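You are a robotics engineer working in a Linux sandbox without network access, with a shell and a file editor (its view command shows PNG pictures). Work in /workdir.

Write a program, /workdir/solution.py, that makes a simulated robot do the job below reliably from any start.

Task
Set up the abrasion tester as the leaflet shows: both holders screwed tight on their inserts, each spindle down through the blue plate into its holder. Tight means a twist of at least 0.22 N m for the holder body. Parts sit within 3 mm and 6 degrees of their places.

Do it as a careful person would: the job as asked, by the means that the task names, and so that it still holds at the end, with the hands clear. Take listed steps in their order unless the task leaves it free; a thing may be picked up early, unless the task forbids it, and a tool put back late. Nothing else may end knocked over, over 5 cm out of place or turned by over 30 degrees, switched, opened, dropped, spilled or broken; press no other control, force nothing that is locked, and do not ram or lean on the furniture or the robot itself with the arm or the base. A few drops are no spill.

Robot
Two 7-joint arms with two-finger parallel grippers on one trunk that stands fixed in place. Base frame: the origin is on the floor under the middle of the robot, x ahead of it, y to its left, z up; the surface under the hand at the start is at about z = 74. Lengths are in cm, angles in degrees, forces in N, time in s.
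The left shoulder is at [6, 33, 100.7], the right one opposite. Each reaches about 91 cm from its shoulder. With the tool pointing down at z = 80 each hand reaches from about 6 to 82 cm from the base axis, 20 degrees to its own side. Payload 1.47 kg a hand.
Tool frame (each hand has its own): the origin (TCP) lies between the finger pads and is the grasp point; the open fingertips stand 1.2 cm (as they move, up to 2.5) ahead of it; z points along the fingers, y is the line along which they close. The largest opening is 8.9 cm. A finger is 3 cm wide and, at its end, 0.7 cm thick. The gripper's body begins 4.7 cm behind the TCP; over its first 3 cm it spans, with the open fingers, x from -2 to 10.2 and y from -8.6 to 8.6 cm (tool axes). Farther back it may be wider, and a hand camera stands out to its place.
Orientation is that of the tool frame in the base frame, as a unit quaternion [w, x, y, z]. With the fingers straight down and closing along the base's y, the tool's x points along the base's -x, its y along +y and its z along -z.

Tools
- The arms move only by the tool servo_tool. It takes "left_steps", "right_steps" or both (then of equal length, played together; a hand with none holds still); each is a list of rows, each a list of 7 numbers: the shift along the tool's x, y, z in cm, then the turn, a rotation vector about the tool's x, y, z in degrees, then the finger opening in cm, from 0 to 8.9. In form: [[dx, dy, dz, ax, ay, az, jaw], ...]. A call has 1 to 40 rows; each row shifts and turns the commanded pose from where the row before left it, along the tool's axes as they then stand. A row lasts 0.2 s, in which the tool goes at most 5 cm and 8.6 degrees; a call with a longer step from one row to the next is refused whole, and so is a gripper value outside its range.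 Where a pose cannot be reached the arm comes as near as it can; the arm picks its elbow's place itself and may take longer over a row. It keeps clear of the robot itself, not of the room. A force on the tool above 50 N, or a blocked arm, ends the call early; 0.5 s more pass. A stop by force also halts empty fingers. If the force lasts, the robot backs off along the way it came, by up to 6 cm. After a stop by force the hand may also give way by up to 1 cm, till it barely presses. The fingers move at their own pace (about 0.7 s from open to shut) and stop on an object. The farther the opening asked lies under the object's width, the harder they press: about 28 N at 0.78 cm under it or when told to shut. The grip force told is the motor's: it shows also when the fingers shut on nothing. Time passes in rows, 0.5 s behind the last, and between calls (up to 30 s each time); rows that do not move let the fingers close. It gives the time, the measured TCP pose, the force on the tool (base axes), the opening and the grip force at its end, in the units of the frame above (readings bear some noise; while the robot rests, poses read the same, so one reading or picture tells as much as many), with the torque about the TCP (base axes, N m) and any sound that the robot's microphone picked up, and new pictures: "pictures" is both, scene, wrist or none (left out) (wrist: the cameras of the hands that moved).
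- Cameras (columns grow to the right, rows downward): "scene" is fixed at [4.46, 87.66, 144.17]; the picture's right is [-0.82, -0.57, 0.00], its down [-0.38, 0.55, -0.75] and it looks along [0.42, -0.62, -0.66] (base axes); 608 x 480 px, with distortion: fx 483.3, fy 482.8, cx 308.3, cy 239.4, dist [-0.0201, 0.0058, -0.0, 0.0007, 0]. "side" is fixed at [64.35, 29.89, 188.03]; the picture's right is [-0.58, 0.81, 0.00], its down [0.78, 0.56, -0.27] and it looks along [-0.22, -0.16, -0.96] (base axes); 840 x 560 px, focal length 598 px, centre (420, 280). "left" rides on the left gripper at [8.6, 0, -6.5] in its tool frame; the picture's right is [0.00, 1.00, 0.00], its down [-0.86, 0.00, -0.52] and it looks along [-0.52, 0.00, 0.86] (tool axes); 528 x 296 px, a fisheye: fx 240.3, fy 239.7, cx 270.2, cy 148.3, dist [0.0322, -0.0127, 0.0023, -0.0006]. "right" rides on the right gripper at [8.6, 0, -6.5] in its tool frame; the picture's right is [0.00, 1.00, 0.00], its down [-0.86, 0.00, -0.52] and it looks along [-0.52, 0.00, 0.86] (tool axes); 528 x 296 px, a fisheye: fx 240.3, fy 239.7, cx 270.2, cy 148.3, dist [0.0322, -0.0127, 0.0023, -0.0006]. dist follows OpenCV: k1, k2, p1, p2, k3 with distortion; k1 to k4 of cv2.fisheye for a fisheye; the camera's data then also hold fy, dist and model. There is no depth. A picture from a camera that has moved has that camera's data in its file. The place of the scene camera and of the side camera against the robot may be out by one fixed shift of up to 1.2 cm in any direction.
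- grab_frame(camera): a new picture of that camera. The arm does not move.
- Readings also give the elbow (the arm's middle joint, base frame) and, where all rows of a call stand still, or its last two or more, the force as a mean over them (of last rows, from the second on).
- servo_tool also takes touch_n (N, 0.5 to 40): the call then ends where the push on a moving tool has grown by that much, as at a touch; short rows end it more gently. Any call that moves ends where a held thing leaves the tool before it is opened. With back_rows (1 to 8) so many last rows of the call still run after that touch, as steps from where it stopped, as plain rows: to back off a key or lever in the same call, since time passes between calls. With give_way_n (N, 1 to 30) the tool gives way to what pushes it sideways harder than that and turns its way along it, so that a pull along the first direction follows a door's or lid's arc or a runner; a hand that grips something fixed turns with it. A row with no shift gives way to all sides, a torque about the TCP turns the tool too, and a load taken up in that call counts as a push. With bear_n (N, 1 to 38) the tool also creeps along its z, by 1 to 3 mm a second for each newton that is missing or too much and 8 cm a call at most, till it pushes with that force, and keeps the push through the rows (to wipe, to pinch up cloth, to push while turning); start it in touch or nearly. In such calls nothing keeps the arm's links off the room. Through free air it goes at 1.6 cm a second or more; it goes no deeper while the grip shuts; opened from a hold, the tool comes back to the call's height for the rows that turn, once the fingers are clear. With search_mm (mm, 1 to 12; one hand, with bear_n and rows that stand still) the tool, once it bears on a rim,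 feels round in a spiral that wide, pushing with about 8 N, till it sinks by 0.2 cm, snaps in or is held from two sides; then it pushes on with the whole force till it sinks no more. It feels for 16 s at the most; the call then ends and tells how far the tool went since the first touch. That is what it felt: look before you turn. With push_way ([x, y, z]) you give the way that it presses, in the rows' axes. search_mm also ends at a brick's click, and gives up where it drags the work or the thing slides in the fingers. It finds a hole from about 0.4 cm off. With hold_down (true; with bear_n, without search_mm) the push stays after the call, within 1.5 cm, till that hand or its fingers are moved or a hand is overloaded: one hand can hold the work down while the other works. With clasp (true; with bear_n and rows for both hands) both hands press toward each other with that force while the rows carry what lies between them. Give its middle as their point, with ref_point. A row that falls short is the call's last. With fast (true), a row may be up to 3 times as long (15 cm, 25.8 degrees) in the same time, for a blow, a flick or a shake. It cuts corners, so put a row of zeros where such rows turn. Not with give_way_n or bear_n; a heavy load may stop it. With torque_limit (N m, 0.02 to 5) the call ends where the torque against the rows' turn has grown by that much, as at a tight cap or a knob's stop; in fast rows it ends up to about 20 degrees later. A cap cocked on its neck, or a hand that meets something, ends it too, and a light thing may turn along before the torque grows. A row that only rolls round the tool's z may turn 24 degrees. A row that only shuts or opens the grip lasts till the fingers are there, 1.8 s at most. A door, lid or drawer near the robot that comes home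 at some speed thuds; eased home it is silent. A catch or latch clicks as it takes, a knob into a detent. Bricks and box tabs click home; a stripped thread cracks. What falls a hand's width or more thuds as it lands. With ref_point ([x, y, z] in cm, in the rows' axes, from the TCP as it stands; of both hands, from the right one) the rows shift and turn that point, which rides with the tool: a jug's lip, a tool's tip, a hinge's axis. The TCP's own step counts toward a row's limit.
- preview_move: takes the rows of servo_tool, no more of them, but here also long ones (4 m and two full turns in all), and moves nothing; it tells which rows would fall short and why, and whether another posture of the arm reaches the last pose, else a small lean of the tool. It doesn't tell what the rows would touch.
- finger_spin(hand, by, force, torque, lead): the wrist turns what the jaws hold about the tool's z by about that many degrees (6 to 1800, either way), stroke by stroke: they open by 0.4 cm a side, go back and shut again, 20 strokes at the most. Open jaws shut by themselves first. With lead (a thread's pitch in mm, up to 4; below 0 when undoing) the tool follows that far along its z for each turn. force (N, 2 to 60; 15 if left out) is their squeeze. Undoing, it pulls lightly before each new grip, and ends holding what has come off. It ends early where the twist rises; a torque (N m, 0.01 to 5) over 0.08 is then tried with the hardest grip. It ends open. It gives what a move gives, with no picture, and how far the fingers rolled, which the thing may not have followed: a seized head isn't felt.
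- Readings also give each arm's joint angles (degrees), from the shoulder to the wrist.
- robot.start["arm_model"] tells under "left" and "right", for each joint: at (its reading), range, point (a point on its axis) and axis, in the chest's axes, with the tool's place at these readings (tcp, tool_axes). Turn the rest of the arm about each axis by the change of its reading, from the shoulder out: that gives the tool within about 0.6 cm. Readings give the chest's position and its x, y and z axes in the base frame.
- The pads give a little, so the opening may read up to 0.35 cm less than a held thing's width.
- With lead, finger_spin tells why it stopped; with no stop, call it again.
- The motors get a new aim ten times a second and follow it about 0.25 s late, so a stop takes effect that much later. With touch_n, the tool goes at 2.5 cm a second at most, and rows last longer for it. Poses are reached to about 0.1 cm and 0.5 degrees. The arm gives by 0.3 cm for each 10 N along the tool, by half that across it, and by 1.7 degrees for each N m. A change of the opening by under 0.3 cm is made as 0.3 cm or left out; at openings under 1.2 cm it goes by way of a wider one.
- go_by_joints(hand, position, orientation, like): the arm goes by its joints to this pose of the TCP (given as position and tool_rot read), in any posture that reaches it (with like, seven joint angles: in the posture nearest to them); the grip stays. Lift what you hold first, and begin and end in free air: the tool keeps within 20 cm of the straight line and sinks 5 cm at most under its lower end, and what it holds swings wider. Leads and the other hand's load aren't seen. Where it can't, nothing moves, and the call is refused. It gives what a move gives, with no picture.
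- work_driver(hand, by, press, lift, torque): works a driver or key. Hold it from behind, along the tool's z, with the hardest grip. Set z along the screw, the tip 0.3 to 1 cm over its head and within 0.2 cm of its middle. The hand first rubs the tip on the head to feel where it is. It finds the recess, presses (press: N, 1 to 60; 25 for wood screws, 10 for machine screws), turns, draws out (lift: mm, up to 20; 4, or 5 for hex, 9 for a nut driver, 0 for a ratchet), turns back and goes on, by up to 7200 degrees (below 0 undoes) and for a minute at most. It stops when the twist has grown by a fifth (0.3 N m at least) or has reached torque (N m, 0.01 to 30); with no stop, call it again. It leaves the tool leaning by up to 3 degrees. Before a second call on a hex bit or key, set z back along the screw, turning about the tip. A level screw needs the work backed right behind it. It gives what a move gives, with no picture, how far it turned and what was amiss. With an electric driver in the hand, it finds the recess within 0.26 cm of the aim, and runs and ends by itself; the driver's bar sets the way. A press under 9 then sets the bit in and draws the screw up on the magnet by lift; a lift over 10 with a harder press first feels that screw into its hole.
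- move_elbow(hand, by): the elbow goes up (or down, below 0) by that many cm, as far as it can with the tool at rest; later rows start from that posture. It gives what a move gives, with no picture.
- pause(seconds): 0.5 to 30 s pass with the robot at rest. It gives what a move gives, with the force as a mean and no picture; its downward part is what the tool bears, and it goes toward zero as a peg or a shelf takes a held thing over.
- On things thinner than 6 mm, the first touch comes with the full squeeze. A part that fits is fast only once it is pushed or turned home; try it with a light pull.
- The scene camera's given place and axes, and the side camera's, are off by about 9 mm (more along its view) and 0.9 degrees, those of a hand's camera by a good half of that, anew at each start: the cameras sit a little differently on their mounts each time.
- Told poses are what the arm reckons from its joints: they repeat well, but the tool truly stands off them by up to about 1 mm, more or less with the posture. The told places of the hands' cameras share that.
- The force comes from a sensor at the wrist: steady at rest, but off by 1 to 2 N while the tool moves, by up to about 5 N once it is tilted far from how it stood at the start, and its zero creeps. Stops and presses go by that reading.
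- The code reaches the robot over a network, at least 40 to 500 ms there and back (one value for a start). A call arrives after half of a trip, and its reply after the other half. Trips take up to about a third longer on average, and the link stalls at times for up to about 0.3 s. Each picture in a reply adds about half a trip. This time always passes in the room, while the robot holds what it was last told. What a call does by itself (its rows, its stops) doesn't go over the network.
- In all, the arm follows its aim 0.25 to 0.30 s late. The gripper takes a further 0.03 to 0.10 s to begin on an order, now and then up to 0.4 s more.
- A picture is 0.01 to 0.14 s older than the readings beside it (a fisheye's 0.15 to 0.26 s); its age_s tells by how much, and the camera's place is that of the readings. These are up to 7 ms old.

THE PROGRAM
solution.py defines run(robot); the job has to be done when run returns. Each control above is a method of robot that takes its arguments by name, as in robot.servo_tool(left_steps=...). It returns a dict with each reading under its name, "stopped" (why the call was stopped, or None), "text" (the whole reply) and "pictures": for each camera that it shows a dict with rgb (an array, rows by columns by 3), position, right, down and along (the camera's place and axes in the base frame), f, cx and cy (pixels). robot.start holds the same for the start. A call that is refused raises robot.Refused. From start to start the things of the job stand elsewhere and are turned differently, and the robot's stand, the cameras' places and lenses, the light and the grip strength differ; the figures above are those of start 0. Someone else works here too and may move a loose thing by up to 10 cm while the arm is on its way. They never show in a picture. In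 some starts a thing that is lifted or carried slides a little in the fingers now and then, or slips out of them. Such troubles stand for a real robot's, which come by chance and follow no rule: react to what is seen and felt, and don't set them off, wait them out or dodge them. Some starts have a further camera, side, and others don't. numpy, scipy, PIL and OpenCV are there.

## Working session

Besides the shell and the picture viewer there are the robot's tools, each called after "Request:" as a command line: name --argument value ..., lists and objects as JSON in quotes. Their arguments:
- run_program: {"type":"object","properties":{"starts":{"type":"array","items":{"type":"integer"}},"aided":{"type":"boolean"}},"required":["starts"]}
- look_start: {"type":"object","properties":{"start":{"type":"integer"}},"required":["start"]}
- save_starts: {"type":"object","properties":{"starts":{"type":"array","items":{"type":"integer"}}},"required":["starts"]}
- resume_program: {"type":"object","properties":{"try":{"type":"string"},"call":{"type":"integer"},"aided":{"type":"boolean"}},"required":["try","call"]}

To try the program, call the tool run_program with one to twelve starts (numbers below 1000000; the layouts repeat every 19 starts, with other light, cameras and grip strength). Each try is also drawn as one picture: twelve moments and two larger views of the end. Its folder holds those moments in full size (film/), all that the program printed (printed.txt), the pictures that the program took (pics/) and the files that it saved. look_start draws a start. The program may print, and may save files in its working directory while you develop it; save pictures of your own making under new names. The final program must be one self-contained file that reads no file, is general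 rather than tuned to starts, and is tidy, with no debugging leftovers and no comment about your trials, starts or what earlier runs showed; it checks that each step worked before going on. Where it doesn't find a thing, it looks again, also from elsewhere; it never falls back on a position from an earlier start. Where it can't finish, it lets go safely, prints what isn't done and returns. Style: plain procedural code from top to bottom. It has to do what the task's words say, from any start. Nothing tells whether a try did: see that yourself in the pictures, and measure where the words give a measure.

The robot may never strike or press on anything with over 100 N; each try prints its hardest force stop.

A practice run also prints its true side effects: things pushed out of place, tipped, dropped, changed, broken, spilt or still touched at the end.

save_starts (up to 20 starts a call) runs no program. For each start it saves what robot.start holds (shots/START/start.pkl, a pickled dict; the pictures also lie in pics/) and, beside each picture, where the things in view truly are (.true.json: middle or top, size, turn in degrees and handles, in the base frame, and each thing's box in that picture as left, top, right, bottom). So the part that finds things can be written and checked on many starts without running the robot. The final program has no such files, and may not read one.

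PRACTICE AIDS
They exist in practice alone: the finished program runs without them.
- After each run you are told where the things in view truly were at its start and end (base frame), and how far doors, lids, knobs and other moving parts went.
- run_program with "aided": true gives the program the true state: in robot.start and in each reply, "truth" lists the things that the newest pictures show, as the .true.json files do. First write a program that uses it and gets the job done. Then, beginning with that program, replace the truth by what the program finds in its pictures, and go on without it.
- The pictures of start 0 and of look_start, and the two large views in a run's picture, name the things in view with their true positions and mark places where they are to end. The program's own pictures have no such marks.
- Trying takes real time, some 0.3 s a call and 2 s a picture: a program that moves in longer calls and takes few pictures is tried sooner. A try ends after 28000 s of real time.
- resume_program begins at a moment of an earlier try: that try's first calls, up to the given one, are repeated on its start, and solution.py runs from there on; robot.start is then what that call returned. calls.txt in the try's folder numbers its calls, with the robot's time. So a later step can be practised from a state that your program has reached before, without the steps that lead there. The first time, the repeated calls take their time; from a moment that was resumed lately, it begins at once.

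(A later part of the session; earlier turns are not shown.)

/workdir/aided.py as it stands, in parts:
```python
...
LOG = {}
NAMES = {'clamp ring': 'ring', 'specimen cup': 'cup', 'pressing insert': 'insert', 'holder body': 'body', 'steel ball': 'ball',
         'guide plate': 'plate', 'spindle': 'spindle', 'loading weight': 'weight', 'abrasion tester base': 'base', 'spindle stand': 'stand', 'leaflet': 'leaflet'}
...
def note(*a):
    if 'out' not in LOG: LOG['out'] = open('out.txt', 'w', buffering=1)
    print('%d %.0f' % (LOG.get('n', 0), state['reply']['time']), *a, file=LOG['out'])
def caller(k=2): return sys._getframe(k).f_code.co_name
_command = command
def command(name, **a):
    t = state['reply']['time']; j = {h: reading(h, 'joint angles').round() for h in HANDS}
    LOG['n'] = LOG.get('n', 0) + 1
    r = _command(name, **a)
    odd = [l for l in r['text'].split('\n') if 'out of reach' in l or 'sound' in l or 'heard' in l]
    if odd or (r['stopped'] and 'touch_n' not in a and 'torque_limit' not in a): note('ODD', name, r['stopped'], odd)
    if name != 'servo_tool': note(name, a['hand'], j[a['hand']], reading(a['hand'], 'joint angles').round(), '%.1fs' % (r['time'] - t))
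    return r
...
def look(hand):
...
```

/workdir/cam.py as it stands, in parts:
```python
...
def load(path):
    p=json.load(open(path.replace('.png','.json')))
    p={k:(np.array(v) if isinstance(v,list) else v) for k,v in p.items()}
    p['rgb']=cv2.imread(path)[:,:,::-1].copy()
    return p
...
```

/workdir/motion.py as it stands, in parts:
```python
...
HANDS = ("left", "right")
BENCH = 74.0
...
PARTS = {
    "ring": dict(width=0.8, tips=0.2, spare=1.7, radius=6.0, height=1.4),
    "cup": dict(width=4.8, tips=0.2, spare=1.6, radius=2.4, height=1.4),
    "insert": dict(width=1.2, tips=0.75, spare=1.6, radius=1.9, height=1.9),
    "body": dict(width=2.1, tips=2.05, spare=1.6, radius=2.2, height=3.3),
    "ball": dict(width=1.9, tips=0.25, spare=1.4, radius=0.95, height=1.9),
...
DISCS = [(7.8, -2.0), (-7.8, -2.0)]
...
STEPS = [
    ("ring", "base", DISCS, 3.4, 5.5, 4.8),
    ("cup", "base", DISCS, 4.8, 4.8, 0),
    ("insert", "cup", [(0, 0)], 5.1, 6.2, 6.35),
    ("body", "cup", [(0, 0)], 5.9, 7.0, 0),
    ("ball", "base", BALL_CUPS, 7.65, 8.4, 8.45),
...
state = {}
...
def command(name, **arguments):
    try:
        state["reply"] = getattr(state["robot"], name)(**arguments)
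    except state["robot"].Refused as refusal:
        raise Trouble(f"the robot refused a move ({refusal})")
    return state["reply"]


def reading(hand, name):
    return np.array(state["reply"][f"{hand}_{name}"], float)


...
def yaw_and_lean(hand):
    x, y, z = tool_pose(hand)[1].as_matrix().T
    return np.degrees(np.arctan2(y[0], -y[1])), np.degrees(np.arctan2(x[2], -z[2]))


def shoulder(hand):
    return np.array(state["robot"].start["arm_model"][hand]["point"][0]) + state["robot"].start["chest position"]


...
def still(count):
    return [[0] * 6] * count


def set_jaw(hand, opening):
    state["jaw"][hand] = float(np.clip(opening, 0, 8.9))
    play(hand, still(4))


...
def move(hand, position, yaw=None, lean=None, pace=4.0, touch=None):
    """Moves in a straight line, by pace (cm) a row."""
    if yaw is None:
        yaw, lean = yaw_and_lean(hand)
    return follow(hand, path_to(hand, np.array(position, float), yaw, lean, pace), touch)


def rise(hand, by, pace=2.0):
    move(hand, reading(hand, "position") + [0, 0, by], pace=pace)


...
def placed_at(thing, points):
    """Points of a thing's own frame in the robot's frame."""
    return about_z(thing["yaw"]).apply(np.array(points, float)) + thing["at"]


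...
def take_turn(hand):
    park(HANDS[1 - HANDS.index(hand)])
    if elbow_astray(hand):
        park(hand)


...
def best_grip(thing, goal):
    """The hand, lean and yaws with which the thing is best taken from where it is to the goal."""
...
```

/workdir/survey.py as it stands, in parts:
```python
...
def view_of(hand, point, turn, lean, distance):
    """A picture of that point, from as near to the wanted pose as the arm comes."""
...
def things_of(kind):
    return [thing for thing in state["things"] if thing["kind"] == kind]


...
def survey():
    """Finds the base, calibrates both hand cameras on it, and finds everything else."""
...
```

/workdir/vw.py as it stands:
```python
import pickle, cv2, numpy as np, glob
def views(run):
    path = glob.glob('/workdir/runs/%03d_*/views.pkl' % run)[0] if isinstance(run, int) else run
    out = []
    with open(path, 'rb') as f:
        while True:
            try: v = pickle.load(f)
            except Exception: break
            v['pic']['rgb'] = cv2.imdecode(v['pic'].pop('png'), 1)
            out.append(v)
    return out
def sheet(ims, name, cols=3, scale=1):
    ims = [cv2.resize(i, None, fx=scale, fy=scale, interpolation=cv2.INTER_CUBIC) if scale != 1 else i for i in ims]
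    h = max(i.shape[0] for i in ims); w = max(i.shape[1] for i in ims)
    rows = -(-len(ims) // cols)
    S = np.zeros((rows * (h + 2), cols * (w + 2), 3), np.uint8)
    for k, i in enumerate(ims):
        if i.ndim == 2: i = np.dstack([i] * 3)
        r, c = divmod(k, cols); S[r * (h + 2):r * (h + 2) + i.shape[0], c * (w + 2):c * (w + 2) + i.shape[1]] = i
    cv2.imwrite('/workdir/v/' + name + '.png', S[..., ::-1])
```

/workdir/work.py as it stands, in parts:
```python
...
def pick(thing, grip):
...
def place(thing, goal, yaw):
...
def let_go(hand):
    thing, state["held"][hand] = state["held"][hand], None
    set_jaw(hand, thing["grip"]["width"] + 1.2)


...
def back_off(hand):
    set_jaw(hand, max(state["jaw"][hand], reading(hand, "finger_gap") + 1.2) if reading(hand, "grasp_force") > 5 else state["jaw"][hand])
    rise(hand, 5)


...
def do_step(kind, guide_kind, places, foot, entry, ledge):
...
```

```bash
cd /workdir; cat > w1.py <<'E'
from dev import *
ims=[]
for s,calls in ((44,(638,640,643)),(43,(225,396,403)),(50,(173,)),(48,(368,)),(42,(355,))):
    V=views('/workdir/runs/030_start%d/views.pkl'%s)
    for v in V:
        if v['call'] in calls: ims.append(v['pic']['rgb'])
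sheet(ims,'a',3)
E
python w1.py; python - <<'E'
import pickle
s=pickle.load(open('/workdir/shots/0/start.pkl','rb'))
for h in ('left',):
    m=s['arm_model'][h]
    for k in m: print(k,m[k])
E
cat kin.py | head -60
```

```text
at [61.32, -26.88, -23.03, 119.08, -10.21, 86.01, -138.7]
range [[-175.0, 175.0], [-116.0, 118.0], [-175.0, 175.0], [-3.0, 181.0], [-175.0, 175.0], [-95.0, 178.0], [-175.0, 175.0]]
point [[6.0, 33.0, 0.0], [6.0, 33.0, 0.0], [-0.36, 44.62, 26.13], [3.51, 41.83, 28.32], [30.5, 19.97, 33.53], [30.5, 19.97, 33.53], [36.21, 14.96, 23.83]]
axis [[0.0, 0.0, -1.0], [0.8773, 0.48, 0.0], [0.217, -0.3966, -0.892], [0.6399, 0.7478, -0.1769], [-0.7497, 0.6581, 0.0699], [0.6597, 0.7516, -0.0001], [0.0004, -0.0002, 1.0]]
slides [False, False, False, False, False, False, False]
tcp [36.2, 14.96, 8.85]
tool_axes [[-1.0, -0.0004, 0.0004], [-0.0004, 1.0, 0.0002], [-0.0004, 0.0002, -1.0]]
import numpy as np,pickle
from lib0 import *
from scipy.optimize import least_squares
st=pickle.load(open('/workdir/shots/8/start.pkl','rb'))
def fk(m,q):
    R=np.eye(3);t=np.zeros(3);P=[]
    for i in range(7):
        a=np.array(m['axis'][i]);p=np.array(m['point'][i]);P.append(R@p+t)
        Ri=Rot.from_rotvec(a*(q[i]-m['at'][i]),degrees=True).as_matrix()
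        t=t+R@(p-Ri@p);R=R@Ri
    return R@m['tcp']+t+[0,0,100.7],R@np.array(m['tool_axes']).T,np.array(P)+[0,0,100.7]
def ik(h,p,R,q0=None):
    m=st['arm_model'][h];lo,hi=np.array(m['range']).T;best=None
    for j7 in ((-100,0,100) if q0 is None else (None,)):
        s=np.array(m['at']) if q0 is None else np.array(q0,float)
        if j7 is not None:s[6]=j7
        def f(q):
            a,b,P=fk(m,q);return np.r_[a-p,Rot.from_matrix(b@R.as_matrix().T).as_rotvec(degrees=True)*.5,.002*(P[3][2]-135),.05*((q-(lo+hi)/2)/((hi-lo)/2))**4]
        r=least_squares(f,s,bounds=(lo,hi))
        if best is None or r.cost<best.cost:best=r
    return best.x,np.linalg.norm(best.fun[:6]),fk(m,best.x)[2][3]
if __name__=='__main__':
  for P in ([38,4,97],[45,4,100],[50,8,100],[45,10,100]):
    for y,pt in ((-270,60),(-270,75),(-270,90),(-250,75)):
        q,e,el=ik('right',np.array(P),rot(y,pt));print(P,y,pt,q.round(),e.round(2),el.round())
    for y in (240,270,300):
        q,e,el=ik('left',np.array(P)+[0,0,5],rot(y));print('  L',y,q.round(),e.round(2),el.round())
```

View /workdir/v/a.png

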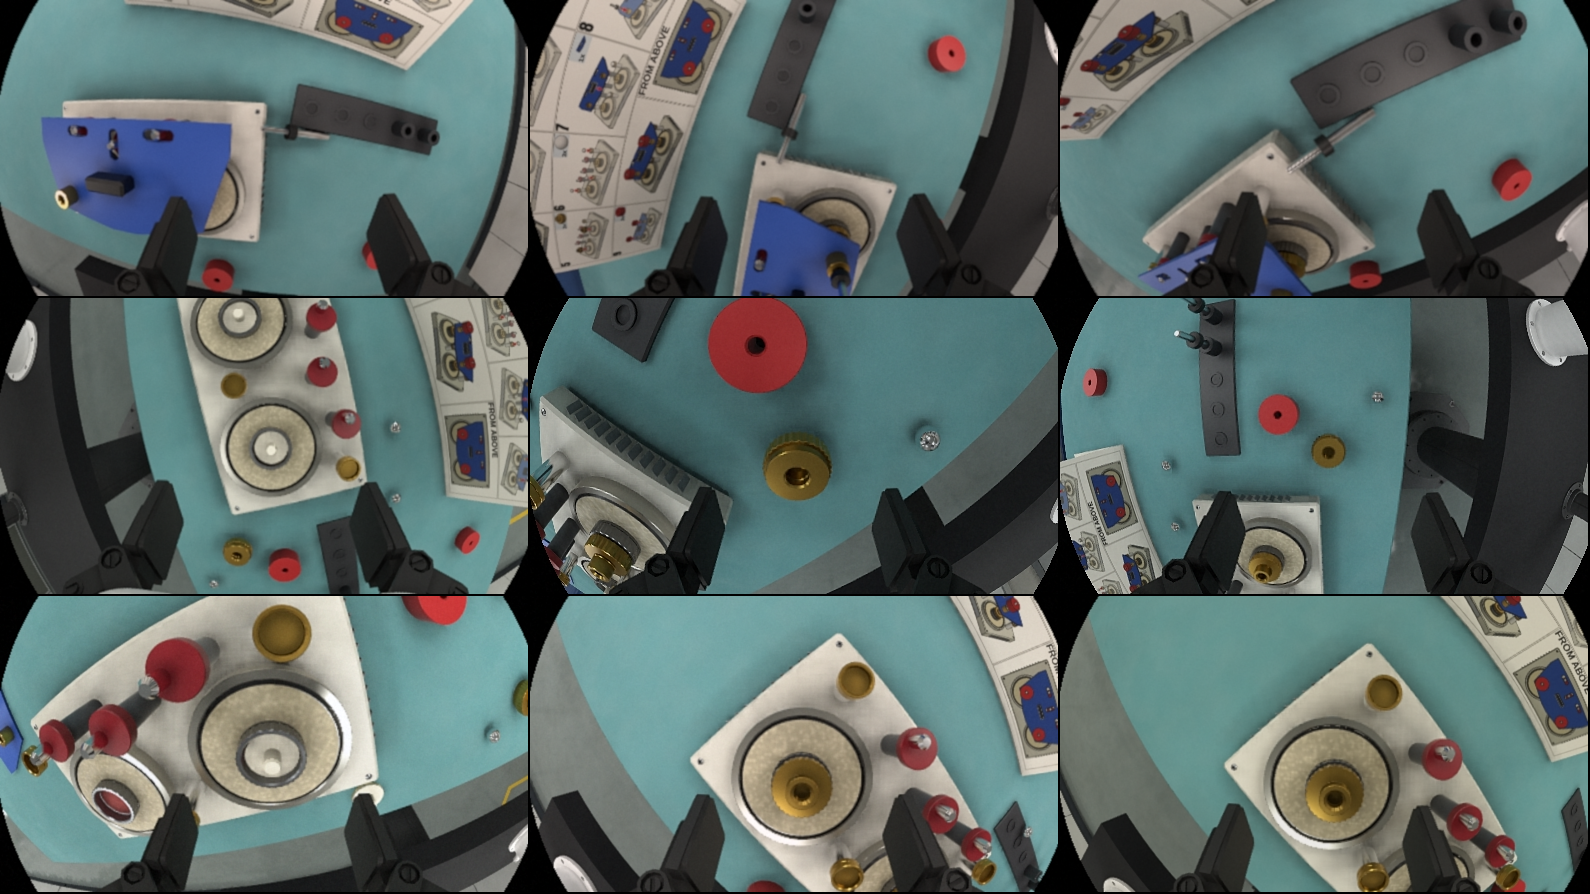

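```bash
cd /workdir; mkdir -p old/030; cp motion.py vision.py survey.py work.py aided.py old/030/
python - <<'E'
s=open('/workdir/aided.py').read()
s=s.replace("""    odd = [l for l""","""    detail(name, a, r)
    odd = [l for l""")
s=s.replace("_command = command\n","""def detail(name, a, r):
    if 'log' not in LOG: LOG['log'] = open('log.txt', 'w', buffering=1)
    h = a.get('hand') or ('left' if 'left_steps' in a else 'right')
    rows = np.array(a.get(h + '_steps') or [[0] * 7])
    f = sys._getframe(2); names = []
    while f and len(names) < 5: names.append(f.f_code.co_name); f = f.f_back
    print(LOG['n'], '%.0f' % r['time'], h[0], '<'.join(n for n in names if n not in ('play', 'g', 'follow')), len(rows), rows[:, :6].sum(0), 'jaw %.1f' % rows[-1, 6], '->', reading(h, 'position'), np.round(yaw_and_lean(h), 1),
          'F', reading(h, 'wrist_force').round(1), 'T', reading(h, 'torque'), 'gap', reading(h, 'finger_gap'), reading(h, 'joint angles').round().astype(int), (r['stopped'] or '')[:70], file=LOG['log'])
_command = command
""")
open('/workdir/aided.py','w').write(s)
E
cat > drill.py <<'E'


import random
_play = play
def play(hand, rows, **options):
    thing = state['held'][hand]
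    if thing and LOG.get('drop') is not None and sys._getframe(2).f_code.co_name == 'travel':
        k = min(int(LOG.pop('drop') * len(rows)), len(rows) - 1)
        if k > 36: _play(hand, rows[:k - 10]); rows = rows[k - 10:]; k = 10
        jaw = state['jaw'][hand]; state['jaw'][hand] = thing['grip']['width'] + 2.5
        rows = [[*map(float, r), jaw if i < k else state['jaw'][hand]] for i, r in enumerate((rows + still(3))[:k + 2])]
        command('servo_tool', **{hand + '_steps': rows})
        note('DROPPED', thing['kind'], 'row', k, reading(hand, 'position'))
        return None
    return _play(hand, rows, **options)

def drop_views(hand, point):
    for turn in (0, 100, -100, -150 if hand == 'left' else 150):
        view = view_of(hand, point, turn, 0 if turn else 15, 28)
    return view

def drop_one(kind, where, tilt=0):
    step = [s for s in STEPS if s[0] == kind][0]
    base = things_of('base')[0]
    spot = random.choice(step[2] if step[1] == 'base' else DISCS)
    goal = dict(at=np.r_[placed_at(base, [*spot, 0])[:2], BENCH + step[3]], yaw=base['yaw'], entry=BENCH + step[4], ledge=BENCH + step[5])
    T = LOG['T']
    listed = lambda t: min(np.linalg.norm(x['centre'][:2] - t['at'][:2]) for x in T if NAMES[x['name']] == kind) < 2
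    loose = [t for t in things_of(kind) if not t.get('set') and not t.get('gone') and (kind != 'body' or listed(t))]
    if not loose: return
    grip, thing = min([(best_grip(t, goal), t) for t in loose], key=lambda p: p[0]['cost'])
    if np.isinf(grip['cost']): return
    hand = grip['hand']; LOG['kind'] = kind
    before = look(hand)['truth']
    try:
        pick(thing, grip)
        if tilt:
            rise(hand, 4); move(hand, reading(hand, 'position'), yaw_and_lean(hand)[0], tilt)
            set_jaw(hand, 8); move(hand, reading(hand, 'position') + [0, 0, 2])
        else:
            LOG['drop'] = where
            place(thing, goal, grip['leave_yaw'])
    except Trouble as e:
        if 'slipped' not in str(e):
            LOG.pop('drop', None); back_off(hand); return
    LOG.pop('drop', None)
    state['jaw'][hand] = 8.9; rise(hand, 4)
    start = thing['at'].copy(); state['things'] = [t for t in state['things'] if t is not thing]
    note('SAMPLE', kind, start)
    state['sample'] = (kind, start, before, LOG['n'])
    after = drop_views(hand, start)['truth']
    olds = [x['centre'] for x in before if NAMES[x['name']] == kind]
    now = [x for x in after if NAMES[x['name']] == kind]
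    if not now: state['sample'] = None; return
    t = max(now, key=lambda x: min([np.linalg.norm(np.subtract(x['centre'], o)) for o in olds] or [0]))
    note('LANDED', kind, t['centre'], 'tilt', t['tilt'], 'dist %.1f' % np.linalg.norm(t['centre'][:2] - start[:2]))
    c = np.array(t['centre'])
    if c[2] > 70:
        if np.linalg.norm(c[:2] - start[:2]) > 8:
            h = min(HANDS, key=lambda h: abs(np.linalg.norm((c - shoulder(h))[:2]) - 45)); take_turn(h); state['jaw'][h] = 8.9
            drop_views(h, np.r_[c[:2], BENCH])
        thing.update(at=c - [0, 0, PARTS[kind]['height'] / 2], yaw=t['yaw'], gone=True)
        if kind == 'spindle' and t['tilt'] > 20: thing.update(kind='ring', at=c - [0, 0, 0.2])
        state['things'].append(thing)
    state['sample'] = None

def run(robot):
    cv2.setNumThreads(1)
    state.update(robot=robot, reply=robot.start, things=[], misses=[], held=dict.fromkeys(HANDS),
                 jaw=dict.fromkeys(HANDS, 8.9), correction={hand: np.zeros(6) for hand in HANDS})
    state["bench tint"] = {}
    seed = int(abs(robot.start['left_position'][0] * 1000 + robot.start['right_position'][1] * 100 + robot.start['pictures']['scene']['rgb'].sum())); random.seed(seed)
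    survey()
    U = lambda: random.uniform(0.45, 1.0)
    def step(kind):
        try: do_step(*[s for s in STEPS if s[0] == kind][0])
        except (GiveUp, Trouble): pass
    kind = seed % 3; note('TYPE', kind)
    if kind == 0: plan = ['ring', 'cup', 'ring', 'insert', 'body', 'ball', 'cup', 'spindle', 'weight', 'plate']
    if kind == 1: step('ring'); plan = ['cup', 'insert', 'body', 'ball', 'insert', 'ball', 'cup', 'spindle', 'plate']
    if kind == 2: step('ball'); step('plate'); plan = ['spindle', 'weight', 'spindle', 'weight', 'cup*', 'insert*', 'body*']
    for k in plan:
        try: drop_one(k.strip('*'), U(), 58 if '*' in k else 0)
        except (GiveUp, Trouble):
            for h in HANDS:
                if state['held'][h]: let_go(h)
E
cat aided.py drill.py > both.py; sh build.sh both.py; sed -n 1,40p fake.py | head -50
```

```text
# a kinematic stand-in for the robot that replays recorded survey pictures, to catch plain errors
import pickle, numpy as np, sys, importlib, os
from scipy.spatial.transform import Rotation
from vw import views
class Fake:
    class Refused(Exception): pass
    def __init__(s, layout, f):
        s.start = pickle.load(open(f'/workdir/shots/{layout}/start.pkl', 'rb')); s.r = {k: v for k, v in s.start.items() if k != 'pictures'}
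        s.V = views(f); s.n = 0
    def servo_tool(s, left_steps=None, right_steps=None, **o):
        for h, rows in (('left', left_steps), ('right', right_steps)):
            if not rows: continue
            p = np.array(s.r[h + '_position']); w, x, y, z = s.r[h + '_tool_rot']; R = Rotation.from_quat([x, y, z, w])
            for r in rows:
                assert np.linalg.norm(r[:3]) <= 5 and (np.linalg.norm(r[3:6]) <= 8.6 or (abs(r[5]) <= 24 and not any(r[3:5]))), r
                p = p + R.apply(r[:3]); R = R * Rotation.from_rotvec(r[3:6], degrees=True)
            x, y, z, w = R.as_quat(); s.r[h + '_position'] = p.tolist(); s.r[h + '_tool_rot'] = [w, x, y, z]; s.r[h + '_finger_gap'] = r[6]
            s.r[h + '_joint angles'] = [0] * 7
        s.r['time'] += .2 * len(rows or left_steps) + .5
        return dict(s.r, stopped=None, text='')
    def grab_frame(s, camera):
        v = [v for v in s.V if v['hand'] == camera and not v.get('used')][0]; v['used'] = 1
        return dict(pictures={camera: v['pic']}, truth=v['truth'])
if __name__ == '__main__':
    import solution; os.chdir('/tmp'); solution.run(Fake(9, '/workdir/runs/025_start47/views.pkl'))
```

Request:
run_program --starts '[57,59,60,61,62,63,64,66,67,68,70,71]' --aided true

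```text
start 57: the program ran to its end; ended at 779 s after 340 calls; force stops 0; side effects: none; picture: runs/031_start57/film.png
truly, at the start (base frame, cm): abrasion tester base middle [54.7, 18.5, 79.4], turned -176.0 degrees; guide plate middle [64.1, 45.0, 75.6], turned -96.0 degrees; steel ball middle [58.1, 1.4, 74.9], turned 122.0 degrees; steel ball middle [46.3, -20.2, 74.9], turned -3.0 degrees; steel ball middle [46.8, -24.1, 74.9], turned -76.0 degrees; clamp ring middle [43.1, 41.0, 74.7], turned 9.0 degrees; specimen cup middle [49.3, 0.4, 74.7], turned 82.0 degrees; pressing insert middle [40.1, 3.1, 74.9], turned -174.0 degrees; spindle middle [68.4, -17.7, 79.4], turned -89.0 degrees; loading weight middle [58.7, -7.5, 75.3], turned 131.0 degrees; clamp ring middle [46.0, 59.9, 74.7], turned -123.0 degrees; specimen cup middle [49.6, -7.8, 74.7], turned 16.0 degrees; pressing insert middle [65.5, 3.7, 74.9], turned -72.0 degrees; spindle middle [68.5, -22.3, 79.4], turned -89.0 degrees; loading weight middle [38.0, -5.9, 75.3], turned 62.0 degrees; holder body middle [39.2, -24.9, 75.6], turned 97.0 degrees
truly, at the end (base frame, cm): abrasion tester base middle [54.7, 18.5, 79.4], turned -176.0 degrees; guide plate middle [59.6, 31.3, 80.1], turned -145.0 degrees; steel ball middle [54.6, 20.3, 78.3], turned 143.0 degrees; steel ball middle [46.3, -20.2, 74.9], turned -3.0 degrees; steel ball middle [46.8, -24.1, 74.9], turned -76.0 degrees; clamp ring middle [53.2, 30.2, 77.1], turned -7.0 degrees; specimen cup middle [48.6, 14.6, 81.1], turned 176.0 degrees; pressing insert middle [46.1, 5.2, 75.0], turned 113.0 degrees; spindle middle [68.4, -17.7, 79.4], turned -89.0 degrees; loading weight middle [58.7, -7.5, 75.3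], turned 131.0 degrees; clamp ring middle [62.4, 21.2, 78.1], turned -172.0 degrees; specimen cup middle [61.2, 19.0, 79.5], turned -3.0 degrees; pressing insert middle [65.5, 3.7, 74.9], turned -72.0 degrees; spindle middle [51.6, 2.9, 75.0], turned 56.0 degrees; loading weight middle [51.7, 9.2, 78.7], turned 47.0 degrees; holder body middle [48.7, -10.6, 75.6], turned 111.0 degrees

start 59: the program ran to its end; ended at 658 s after 320 calls; force stops 0; side effects: abr weight1 on the floor; picture: runs/031_start59/film.png
truly, at the start (base frame, cm): abrasion tester base middle [43.7, 26.1, 79.4], turned -90.0 degrees; guide plate middle [56.3, 63.1, 75.6], turned -83.0 degrees; steel ball middle [63.2, 16.1, 74.9], turned -110.0 degrees; steel ball middle [66.8, 1.3, 74.9], turned -136.0 degrees; steel ball middle [65.2, -5.7, 74.9], turned 46.0 degrees; clamp ring middle [34.7, 53.0, 74.7], turned -108.0 degrees; specimen cup middle [28.8, 40.1, 74.7], turned 157.0 degrees; pressing insert middle [49.0, -7.6, 74.9], turned -38.0 degrees; spindle middle [58.5, -8.2, 79.4], turned -90.0 degrees; loading weight middle [59.1, 28.5, 75.3], turned -46.0 degrees; clamp ring middle [39.1, 70.5, 74.7], turned -93.0 degrees; specimen cup middle [28.3, 25.0, 74.7], turned -151.0 degrees; pressing insert middle [42.1, -6.7, 74.9], turned -162.0 degrees; spindle middle [58.5, -12.8, 79.4], turned -90.0 degrees; loading weight middle [32.3, -8.3, 75.3], turned -75.0 degrees; holder body middle [39.8, 2.7, 75.6], turned 121.0 degrees
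truly, at the end (base frame, cm): abrasion tester base middle [43.7, 26.1, 79.4], turned -90.0 degrees; guide plate middle [44.5, 26.0, 85.2], turned -89.0 degrees; steel ball middle [49.3, 37.4, 82.6], turned -151.0 degrees; steel ball middle [39.7, 25.9, 82.6], turned -67.0 degrees; steel ball middle [49.5, 15.0, 82.6], turned 87.0 degrees; clamp ring middle [34.7, 53.0, 74.7], turned -108.0 degrees; specimen cup middle [28.8, 40.1, 74.7], turned 157.0 degrees; pressing insert middle [49.0, -7.6, 74.9], turned -38.0 degrees; spindle middle [51.2, 0.1, 74.9], turned -98.0 degrees; loading weight middle [66.7, 37.0, 76.5], turned 23.0 degrees; clamp ring middle [39.1, 70.5, 74.7], turned -93.0 degrees; specimen cup middle [28.3, 25.0, 74.7], turned -151.0 degrees; pressing insert middle [42.1, -6.7, 74.9], turned -162.0 degrees; spindle middle [41.1, 6.0, 75.0], turned 103.0 degrees; loading weight middle [40.8, 48.2, 1.3], turned 56.0 degrees; holder body middle [39.8, 2.6, 75.6], turned 121.0 degrees

start 60: the program ran to its end; ended at 697 s after 308 calls; force stops 0; side effects: none; picture: runs/031_start60/film.png
truly, at the start (base frame, cm): abrasion tester base middle [56.0, 12.2, 79.4], turned -88.0 degrees; guide plate middle [71.8, 51.3, 75.6], turned 75.0 degrees; steel ball middle [59.1, -17.9, 74.9], turned 165.0 degrees; steel ball middle [45.3, -26.9, 74.9], turned 178.0 degrees; steel ball middle [74.8, 14.9, 74.9], turned 101.0 degrees; clamp ring middle [49.6, 36.4, 74.7], turned -92.0 degrees; specimen cup middle [50.0, -13.9, 74.7], turned 89.0 degrees; pressing insert middle [51.0, -27.3, 74.9], turned -65.0 degrees; spindle middle [72.2, -25.7, 79.4], turned -97.0 degrees; loading weight middle [75.9, -39.5, 75.3], turned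 -21.0 degrees; clamp ring middle [46.9, 59.3, 74.7], turned 75.0 degrees; specimen cup middle [59.6, -23.3, 74.7], turned -82.0 degrees; pressing insert middle [73.4, 6.8, 74.9], turned -136.0 degrees; spindle middle [71.6, -30.3, 79.4], turned -97.0 degrees; loading weight middle [67.1, -38.5, 75.3], turned 46.0 degrees; holder body middle [40.4, 4.4, 75.6], turned -80.0 degrees
truly, at the end (base frame, cm): abrasion tester base middle [56.0, 12.2, 79.4], turned -88.0 degrees; guide plate middle [71.8, 51.4, 75.6], turned 75.0 degrees; steel ball middle [60.4, -24.1, 74.9], turned 166.0 degrees; steel ball middle [66.4, 38.5, 74.9], turned 68.0 degrees; steel ball middle [74.8, 14.9, 74.9], turned 101.0 degrees; clamp ring middle [54.2, 22.3, 79.6], turned 163.0 degrees; specimen cup middle [53.3, 18.0, 79.5], turned 167.0 degrees; pressing insert middle [52.3, -3.4, 78.3], turned -49.0 degrees; spindle middle [72.1, -25.7, 79.4], turned -98.0 degrees; loading weight middle [56.9, 10.9, 79.5], turned -11.0 degrees; clamp ring middle [53.1, 44.2, 74.7], turned 85.0 degrees; specimen cup middle [57.2, -5.5, 76.4], turned -148.0 degrees; pressing insert middle [73.4, 6.8, 74.9], turned -136.0 degrees; spindle middle [62.7, -20.0, 75.0], turned 127.0 degrees; loading weight middle [67.1, -38.5, 75.3], turned 46.0 degrees; holder body middle [53.8, 19.8, 81.8], turned -56.0 degrees

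start 61: the program ran to its end; ended at 581 s after 263 calls; force stops 0; side effects: abr weight0 on the floor; picture: runs/031_start61/film.png
truly, at the start (base frame, cm): abrasion tester base middle [53.0, 22.0, 79.4], turned -90.0 degrees; guide plate middle [64.7, 61.6, 75.6], turned -97.0 degrees; steel ball middle [54.3, -11.4, 74.9], turned 78.0 degrees; steel ball middle [64.9, -11.7, 74.9], turned 80.0 degrees; steel ball middle [48.1, -26.4, 74.9], turned -138.0 degrees; clamp ring middle [47.0, 50.4, 74.7], turned -100.0 degrees; specimen cup middle [42.3, 0.5, 74.7], turned 43.0 degrees; pressing insert middle [43.8, -15.5, 74.9], turned -64.0 degrees; spindle middle [76.2, -13.3, 79.4], turned -92.0 degrees; loading weight middle [51.0, -3.3, 75.3], turned 72.0 degrees; clamp ring middle [43.6, 68.6, 74.7], turned 92.0 degrees; specimen cup middle [42.0, -26.9, 74.7], turned 9.0 degrees; pressing insert middle [38.6, 9.8, 74.9], turned -15.0 degrees; spindle middle [76.0, -17.9, 79.4], turned -92.0 degrees; loading weight middle [59.4, -0.3, 75.3], turned -34.0 degrees; holder body middle [67.9, -19.1, 75.6], turned 172.0 degrees
truly, at the end (base frame, cm): abrasion tester base middle [53.0, 22.0, 79.4], turned -90.0 degrees; guide plate middle [53.9, 22.1, 85.2], turned -91.0 degrees; steel ball middle [58.6, 33.2, 82.6], turned 118.0 degrees; steel ball middle [58.6, 10.7, 82.6], turned 147.0 degrees; clamp ring middle [47.0, 50.4, 74.7], turned -100.0 degrees; specimen cup middle [42.3, 0.5, 74.7], turned 43.0 degrees; pressing insert middle [43.8, -15.5, 74.9], turned -64.0 degrees; spindle middle [76.2, -13.3, 79.4], turned -92.0 degrees; loading weight middle [213.7, 66.1, 2.5], turned 147.0 degrees; clamp ring middle [43.6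, 68.6, 74.7], turned 92.0 degrees; specimen cup middle [42.0, -26.9, 74.7], turned 9.0 degrees; pressing insert middle [38.6, 9.8, 74.9], turned -15.0 degrees; spindle middle [76.0, -17.9, 79.4], turned -92.0 degrees; loading weight middle [54.5, 15.6, 86.6], turned 5.0 degrees; holder body middle [67.9, -19.1, 75.6], turned 172.0 degrees; holder body middle [62.3, -29.3, 75.6], turned 132.0 degrees

start 62: the program ran to its end; ended at 580 s after 261 calls; force stops 0; side effects: none; picture: runs/031_start62/film.png
truly, at the start (base frame, cm): abrasion tester base middle [54.2, 12.9, 79.4], turned -87.0 degrees; guide plate middle [71.2, 53.8, 75.6], turned 93.0 degrees; steel ball middle [69.9, -6.7, 74.9], turned 158.0 degrees; steel ball middle [70.2, 4.1, 74.9], turned -51.0 degrees; steel ball middle [38.8, -17.3, 74.9], turned -151.0 degrees; clamp ring middle [54.2, 40.2, 74.7], turned -89.0 degrees; specimen cup middle [44.2, -22.0, 74.7], turned -87.0 degrees; pressing insert middle [39.0, 19.7, 74.9], turned 12.0 degrees; spindle middle [61.0, -23.7, 79.4], turned -86.0 degrees; loading weight middle [51.3, -14.7, 75.3], turned -91.0 degrees; clamp ring middle [52.8, 57.4, 74.7], turned 34.0 degrees; specimen cup middle [39.1, -0.7, 74.7], turned -137.0 degrees; pressing insert middle [75.6, -17.2, 74.9], turned 143.0 degrees; spindle middle [61.4, -28.3, 79.4], turned -86.0 degrees; loading weight middle [87.5, -20.9, 75.3], turned -63.0 degrees; holder body middle [39.7, -32.3, 75.6], turned 151.0 degrees
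truly, at the end (base frame, cm): abrasion tester base middle [54.2, 12.9, 79.4], turned -87.0 degrees; guide plate middle [71.2, 53.8, 75.6], turned 93.0 degrees; steel ball middle [69.9, -6.7, 74.9], turned 158.0 degrees; steel ball middle [70.2, 4.1, 74.9], turned -51.0 degrees; steel ball middle [38.8, -17.3, 74.9], turned -151.0 degrees; clamp ring middle [51.9, 20.6, 78.1], turned -120.0 degrees; specimen cup middle [44.2, -22.0, 74.7], turned -87.0 degrees; pressing insert middle [54.7, 25.7, 79.7], turned 1.0 degrees; spindle middle [52.3, 20.9, 79.8], turned 51.0 degrees; loading weight middle [51.3, -14.7, 75.3], turned -91.0 degrees; clamp ring middle [52.8, 5.0, 78.1], turned -26.0 degrees; specimen cup middle [44.0, 9.4, 76.5], turned -93.0 degrees; pressing insert middle [57.0, 18.1, 79.7], turned -164.0 degrees; spindle middle [61.3, -28.3, 79.4], turned -86.0 degrees; loading weight middle [87.5, -20.9, 75.3], turned -63.0 degrees; holder body middle [50.0, 16.8, 80.5], turned 24.0 degrees

start 63: the program ran to its end; ended at 524 s after 256 calls; force stops 0; side effects: none; picture: runs/031_start63/film.png
truly, at the start (base frame, cm): abrasion tester base middle [45.1, 23.0, 79.4], turned -85.0 degrees; guide plate middle [69.2, 59.8, 75.6], turned 41.0 degrees; steel ball middle [28.4, 3.8, 74.9], turned -42.0 degrees; steel ball middle [54.4, -5.1, 75.5], turned -108.0 degrees; steel ball middle [30.2, -28.5, 74.9], turned -25.0 degrees; clamp ring middle [36.3, 50.9, 74.7], turned 170.0 degrees; specimen cup middle [32.2, -2.3, 74.7], turned 117.0 degrees; pressing insert middle [45.4, -9.0, 74.9], turned 151.0 degrees; spindle middle [55.7, -10.5, 79.4], turned -94.0 degrees; loading weight middle [28.1, 12.1, 75.3], turned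 -129.0 degrees; clamp ring middle [31.6, 69.3, 74.7], turned -10.0 degrees; specimen cup middle [41.8, 1.1, 74.7], turned 1.0 degrees; pressing insert middle [26.0, -17.5, 74.9], turned 143.0 degrees; spindle middle [55.4, -15.1, 79.4], turned -94.0 degrees; loading weight middle [35.4, -13.0, 75.3], turned -90.0 degrees; holder body middle [44.6, -23.0, 75.6], turned 80.0 degrees
truly, at the end (base frame, cm): abrasion tester base middle [45.1, 23.0, 79.4], turned -85.0 degrees; guide plate middle [46.0, 23.0, 85.2], turned -85.0 degrees; steel ball middle [41.1, 22.7, 82.6], turned -11.0 degrees; steel ball middle [51.8, 12.1, 82.6], turned -94.0 degrees; steel ball middle [49.9, 34.6, 82.6], turned 45.0 degrees; clamp ring middle [36.3, 50.9, 74.7], turned 170.0 degrees; specimen cup middle [32.2, -2.3, 74.7], turned 117.0 degrees; pressing insert middle [45.4, -9.0, 74.9], turned 151.0 degrees; spindle middle [44.7, 19.7, 85.0], turned -7.0 degrees; loading weight middle [28.1, 12.1, 75.3], turned -129.0 degrees; clamp ring middle [31.6, 69.3, 74.7], turned -10.0 degrees; specimen cup middle [41.8, 1.1, 74.7], turned 1.0 degrees; pressing insert middle [26.0, -17.5, 74.9], turned 143.0 degrees; spindle middle [47.6, 6.8, 77.8], turned 17.0 degrees; loading weight middle [40.5, 19.6, 85.4], turned -76.0 degrees; holder body middle [44.6, -23.0, 75.6], turned 80.0 degrees

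start 64: the program ran to its end; ended at 793 s after 330 calls; force stops 0; side effects: none; picture: runs/031_start64/film.png
truly, at the start (base frame, cm): abrasion tester base middle [49.1, 12.0, 79.4], turned 175.0 degrees; guide plate middle [67.1, 49.2, 75.6], turned 160.0 degrees; steel ball middle [39.1, -6.2, 74.9], turned -117.0 degrees; steel ball middle [38.6, -11.4, 74.9], turned 83.0 degrees; steel ball middle [34.5, -18.7, 74.9], turned 108.0 degrees; clamp ring middle [43.5, 35.5, 74.7], turned -4.0 degrees; specimen cup middle [48.6, -19.7, 74.7], turned 39.0 degrees; pressing insert middle [49.2, -38.5, 74.9], turned -98.0 degrees; spindle middle [63.9, -16.9, 79.4], turned -98.0 degrees; loading weight middle [81.9, -18.6, 75.3], turned 139.0 degrees; clamp ring middle [38.9, 56.6, 74.7], turned -91.0 degrees; specimen cup middle [54.1, -5.3, 74.7], turned 137.0 degrees; pressing insert middle [35.6, -35.1, 74.9], turned 173.0 degrees; spindle middle [63.3, -21.5, 79.4], turned -98.0 degrees; loading weight middle [49.7, -28.5, 75.3], turned -117.0 degrees; holder body middle [36.4, -25.3, 75.6], turned 77.0 degrees
truly, at the end (base frame, cm): abrasion tester base middle [49.1, 12.0, 79.4], turned 175.0 degrees; guide plate middle [48.2, 12.8, 85.5], turned 180.0 degrees; steel ball middle [39.1, -6.2, 74.9], turned -117.0 degrees; steel ball middle [38.6, -11.4, 74.9], turned 83.0 degrees; steel ball middle [34.5, -18.7, 74.9], turned 108.0 degrees; clamp ring middle [42.7, 24.2, 77.2], turned -16.0 degrees; specimen cup middle [46.6, -3.4, 74.7], turned -106.0 degrees; pressing insert middle [40.5, -26.5, 74.9], turned 126.0 degrees; spindle middle [63.9, -17.0, 79.4], turned -98.0 degrees; loading weight middle [81.9, -18.6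, 75.3], turned 139.0 degrees; clamp ring middle [41.8, 13.9, 79.7], turned -151.0 degrees; specimen cup middle [54.4, 12.6, 79.5], turned 126.0 degrees; pressing insert middle [35.6, -35.1, 74.9], turned 173.0 degrees; spindle middle [47.4, 34.5, 75.0], turned -2.0 degrees; loading weight middle [51.3, -0.1, 75.3], turned -106.0 degrees; holder body middle [51.0, 6.7, 84.1], turned 100.0 degrees

start 66: the program ran to its end; ended at 703 s after 333 calls; force stops 0; side effects: none; picture: runs/031_start66/film.png
truly, at the start (base frame, cm): abrasion tester base middle [36.3, 26.7, 79.4], turned -88.0 degrees; guide plate middle [52.1, 62.8, 75.6], turned -87.0 degrees; steel ball middle [52.6, 25.7, 74.9], turned 68.0 degrees; steel ball middle [23.8, -1.4, 74.9], turned -116.0 degrees; steel ball middle [23.4, 4.0, 74.9], turned -65.0 degrees; clamp ring middle [33.7, 51.7, 74.7], turned -96.0 degrees; specimen cup middle [24.0, -12.1, 74.7], turned -179.0 degrees; pressing insert middle [22.1, 24.8, 74.9], turned -12.0 degrees; spindle middle [52.6, -8.6, 79.4], turned -92.0 degrees; loading weight middle [32.9, -5.4, 75.3], turned -144.0 degrees; clamp ring middle [33.7, 72.8, 74.7], turned 163.0 degrees; specimen cup middle [35.3, -25.5, 74.7], turned 61.0 degrees; pressing insert middle [60.6, -4.9, 74.9], turned -24.0 degrees; spindle middle [52.5, -13.2, 79.4], turned -92.0 degrees; loading weight middle [45.1, -21.7, 75.3], turned -27.0 degrees; holder body middle [42.3, 3.6, 75.6], turned 104.0 degrees
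truly, at the end (base frame, cm): abrasion tester base middle [36.3, 26.7, 79.4], turned -88.0 degrees; guide plate middle [38.6, 32.4, 84.7], turned -89.0 degrees; steel ball middle [46.9, 32.4, 74.9], turned 93.0 degrees; steel ball middle [31.1, 14.9, 79.7], turned -129.0 degrees; steel ball middle [23.4, 4.0, 74.9], turned -65.0 degrees; clamp ring middle [34.0, 34.4, 78.1], turned -116.0 degrees; specimen cup middle [32.2, 8.9, 76.4], turned -178.0 degrees; pressing insert middle [22.1, 24.8, 74.9], turned -12.0 degrees; spindle middle [32.2, 21.7, 79.8], turned -127.0 degrees; loading weight middle [32.9, -5.4, 75.3], turned -144.0 degrees; clamp ring middle [34.5, 18.8, 78.1], turned 123.0 degrees; specimen cup middle [33.9, 34.5, 79.5], turned 152.0 degrees; pressing insert middle [39.3, 18.5, 79.8], turned -5.0 degrees; spindle middle [52.4, -13.2, 79.4], turned -92.0 degrees; loading weight middle [45.1, -21.7, 75.3], turned -27.0 degrees; holder body middle [37.3, 15.9, 80.7], turned 128.0 degrees

start 67: the program ran to its end; ended at 839 s after 377 calls; force stops 0; side effects: none; picture: runs/031_start67/film.png
truly, at the start (base frame, cm): abrasion tester base middle [53.0, 17.0, 79.4], turned -90.0 degrees; guide plate middle [72.5, 58.5, 75.6], turned -157.0 degrees; steel ball middle [70.0, -4.3, 75.5], turned -98.0 degrees; steel ball middle [78.0, -23.8, 74.9], turned -131.0 degrees; steel ball middle [57.3, -25.4, 74.9], turned -166.0 degrees; clamp ring middle [44.4, 44.8, 74.7], turned -148.0 degrees; specimen cup middle [68.4, 21.1, 74.7], turned -43.0 degrees; pressing insert middle [38.5, 3.0, 74.9], turned 9.0 degrees; spindle middle [68.4, -14.0, 79.4], turned -89.0 degrees; loading weight middle [37.7, 15.5, 75.3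], turned -71.0 degrees; clamp ring middle [46.2, 63.7, 74.7], turned -4.0 degrees; specimen cup middle [65.5, -31.7, 74.7], turned 170.0 degrees; pressing insert middle [57.9, -8.6, 74.9], turned 130.0 degrees; spindle middle [68.4, -18.6, 79.4], turned -89.0 degrees; loading weight middle [55.5, -31.0, 75.3], turned -179.0 degrees; holder body middle [47.4, -29.5, 75.6], turned -46.0 degrees
truly, at the end (base frame, cm): abrasion tester base middle [53.0, 17.0, 79.4], turned -90.0 degrees; guide plate middle [54.7, 19.6, 85.6], turned -93.0 degrees; steel ball middle [76.4, 21.3, 74.9], turned 137.0 degrees; steel ball middle [78.0, -23.8, 74.9], turned -131.0 degrees; steel ball middle [58.7, 2.0, 78.3], turned -160.0 degrees; clamp ring middle [51.0, 9.1, 78.1], turned 173.0 degrees; specimen cup middle [71.7, 17.5, 74.7], turned -131.0 degrees; pressing insert middle [37.6, 10.7, 75.0], turned 160.0 degrees; spindle middle [68.4, -14.0, 79.4], turned -89.0 degrees; loading weight middle [37.7, 15.5, 75.3], turned -71.0 degrees; clamp ring middle [51.0, 24.7, 78.1], turned -38.0 degrees; specimen cup middle [54.0, -1.0, 76.2], turned 149.0 degrees; pressing insert middle [53.8, 11.8, 79.7], turned 142.0 degrees; spindle middle [64.6, -14.6, 75.0], turned 176.0 degrees; loading weight middle [55.5, -31.0, 75.3], turned -179.0 degrees; holder body middle [47.4, -28.5, 75.6], turned -45.0 degrees

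start 68: the program ran to its end; ended at 628 s after 302 calls; force stops 0; side effects: none; picture: runs/031_start68/film.png
truly, at the start (base frame, cm): abrasion tester base middle [43.5, 23.2, 79.4], turned -93.0 degrees; guide plate middle [57.3, 60.2, 75.6], turned -58.0 degrees; steel ball middle [57.7, 7.9, 74.9], turned 43.0 degrees; steel ball middle [48.7, 3.0, 74.9], turned 145.0 degrees; steel ball middle [33.9, 3.3, 74.9], turned -37.0 degrees; clamp ring middle [33.7, 50.1, 74.7], turned -92.0 degrees; specimen cup middle [27.6, 14.4, 74.7], turned 62.0 degrees; pressing insert middle [27.6, -7.5, 74.9], turned 92.0 degrees; spindle middle [58.5, -13.2, 79.4], turned -90.0 degrees; loading weight middle [48.2, -4.7, 75.3], turned 14.0 degrees; clamp ring middle [32.7, 70.7, 74.7], turned 10.0 degrees; specimen cup middle [32.2, -27.3, 74.7], turned -2.0 degrees; pressing insert middle [36.9, -3.4, 74.9], turned -96.0 degrees; spindle middle [58.5, -17.8, 79.4], turned -90.0 degrees; loading weight middle [50.4, -21.5, 75.3], turned -22.0 degrees; holder body middle [35.5, -17.2, 75.6], turned -150.0 degrees
truly, at the end (base frame, cm): abrasion tester base middle [43.5, 23.2, 79.4], turned -93.0 degrees; guide plate middle [44.4, 23.1, 85.2], turned -93.0 degrees; steel ball middle [49.9, 34.1, 82.6], turned 83.0 degrees; steel ball middle [39.6, 23.4, 82.6], turned -145.0 degrees; steel ball middle [48.6, 11.6, 82.6], turned -36.0 degrees; clamp ring middle [33.7, 50.1, 74.7], turned -92.0 degrees; specimen cup middle [27.6, 14.4, 74.7], turned 62.0 degrees; pressing insert middle [27.6, -7.5, 74.9], turned 92.0 degrees; spindle middle [55.3, 3.4, 75.0], turned 156.0 degrees; loading weight middle [39.3, 28.3, 86.5], turned 62.0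 degrees; clamp ring middle [32.7, 70.7, 74.7], turned 10.0 degrees; specimen cup middle [32.2, -27.3, 74.7], turned -2.0 degrees; pressing insert middle [36.9, -3.4, 74.9], turned -96.0 degrees; spindle middle [46.5, 18.5, 85.0], turned 7.0 degrees; loading weight middle [44.5, 11.7, 85.4], turned 23.0 degrees; holder body middle [35.5, -17.2, 75.6], turned -150.0 degrees

start 70: the program ran to its end; ended at 645 s after 302 calls; force stops 0; side effects: none; picture: runs/031_start70/film.png
truly, at the start (base frame, cm): abrasion tester base middle [45.2, 28.2, 79.4], turned -10.0 degrees; guide plate middle [62.9, 60.3, 75.6], turned 5.0 degrees; steel ball middle [74.9, -4.6, 74.9], turned -139.0 degrees; steel ball middle [66.3, 0.3, 74.9], turned 32.0 degrees; steel ball middle [27.2, -6.6, 74.9], turned 101.0 degrees; clamp ring middle [34.2, 55.2, 74.7], turned 82.0 degrees; specimen cup middle [33.4, 8.1, 74.7], turned -146.0 degrees; pressing insert middle [36.6, -0.7, 74.9], turned -107.0 degrees; spindle middle [58.5, -8.2, 79.4], turned -90.0 degrees; loading weight middle [49.7, 7.8, 75.3], turned 38.0 degrees; clamp ring middle [39.5, 74.3, 74.7], turned 13.0 degrees; specimen cup middle [36.5, -7.6, 74.7], turned 171.0 degrees; pressing insert middle [43.0, -1.0, 74.9], turned -169.0 degrees; spindle middle [58.5, -12.8, 79.4], turned -90.0 degrees; loading weight middle [46.9, -21.8, 75.3], turned 75.0 degrees; holder body middle [35.5, -19.4, 75.6], turned 169.0 degrees
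truly, at the end (base frame, cm): abrasion tester base middle [45.2, 28.2, 79.4], turned -10.0 degrees; guide plate middle [45.3, 29.1, 85.2], turned -10.0 degrees; steel ball middle [44.5, 24.2, 82.6], turned -99.0 degrees; steel ball middle [34.9, 35.7, 82.6], turned -7.0 degrees; steel ball middle [57.3, 32.1, 82.6], turned 164.0 degrees; clamp ring middle [34.2, 55.2, 74.7], turned 82.0 degrees; specimen cup middle [33.4, 8.0, 74.7], turned -146.0 degrees; pressing insert middle [36.6, -0.7, 74.9], turned -107.0 degrees; spindle middle [33.5, 11.1, 75.0], turned -111.0 degrees; loading weight middle [54.4, -0.2, 76.4], turned 123.0 degrees; clamp ring middle [39.5, 74.3, 74.7], turned 13.0 degrees; specimen cup middle [36.5, -7.6, 74.7], turned 171.0 degrees; pressing insert middle [41.5, 10.8, 74.9], turned 135.0 degrees; spindle middle [51.8, 12.0, 75.0], turned 178.0 degrees; loading weight middle [42.4, 1.2, 75.3], turned 85.0 degrees; holder body middle [35.5, -19.4, 75.6], turned 169.0 degrees

start 71: the program ran to its end; ended at 748 s after 334 calls; force stops 0; side effects: none; picture: runs/031_start71/film.png
truly, at the start (base frame, cm): abrasion tester base middle [47.2, 14.3, 79.4], turned -4.0 degrees; guide plate middle [65.8, 50.4, 75.6], turned 80.0 degrees; steel ball middle [56.4, -23.3, 74.9], turned 100.0 degrees; steel ball middle [34.6, -10.2, 74.9], turned 12.0 degrees; steel ball middle [51.0, -5.7, 74.9], turned 146.0 degrees; clamp ring middle [39.9, 34.9, 74.7], turned -92.0 degrees; specimen cup middle [34.0, -34.4, 74.7], turned 39.0 degrees; pressing insert middle [42.0, -37.2, 74.9], turned -156.0 degrees; spindle middle [63.5, -24.5, 79.4], turned -93.0 degrees; loading weight middle [60.3, -2.9, 75.3], turned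 4.0 degrees; clamp ring middle [46.6, 55.9, 74.7], turned 157.0 degrees; specimen cup middle [44.4, -5.8, 74.7], turned -180.0 degrees; pressing insert middle [41.6, -17.7, 74.9], turned -177.0 degrees; spindle middle [63.3, -29.1, 79.4], turned -93.0 degrees; loading weight middle [50.3, -25.9, 75.3], turned -8.0 degrees; holder body middle [41.1, -26.3, 75.6], turned 65.0 degrees
truly, at the end (base frame, cm): abrasion tester base middle [47.2, 14.3, 79.4], turned -4.0 degrees; guide plate middle [56.4, 32.6, 77.5], turned 33.0 degrees; steel ball middle [56.4, -23.3, 74.9], turned 100.0 degrees; steel ball middle [15.7, 2.3, 5.5], turned 9.0 degrees; steel ball middle [51.0, -5.7, 74.9], turned 146.0 degrees; clamp ring middle [39.4, 12.3, 79.7], turned 127.0 degrees; specimen cup middle [43.4, -13.4, 74.7], turned 67.0 degrees; pressing insert middle [42.0, -37.2, 74.9], turned -156.0 degrees; spindle middle [43.9, -9.4, 75.0], turned -55.0 degrees; loading weight middle [60.1, -3.4, 75.3], turned -136.0 degrees; clamp ring middle [40.0, 21.7, 78.6], turned -106.0 degrees; specimen cup middle [49.7, 2.8, 76.4], turned 176.0 degrees; pressing insert middle [39.6, 10.4, 79.7], turned -154.0 degrees; spindle middle [63.2, -29.1, 79.4], turned -93.0 degrees; loading weight middle [50.3, -25.9, 75.3], turned -8.0 degrees; holder body middle [54.1, 9.7, 80.5], turned 93.0 degrees
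```

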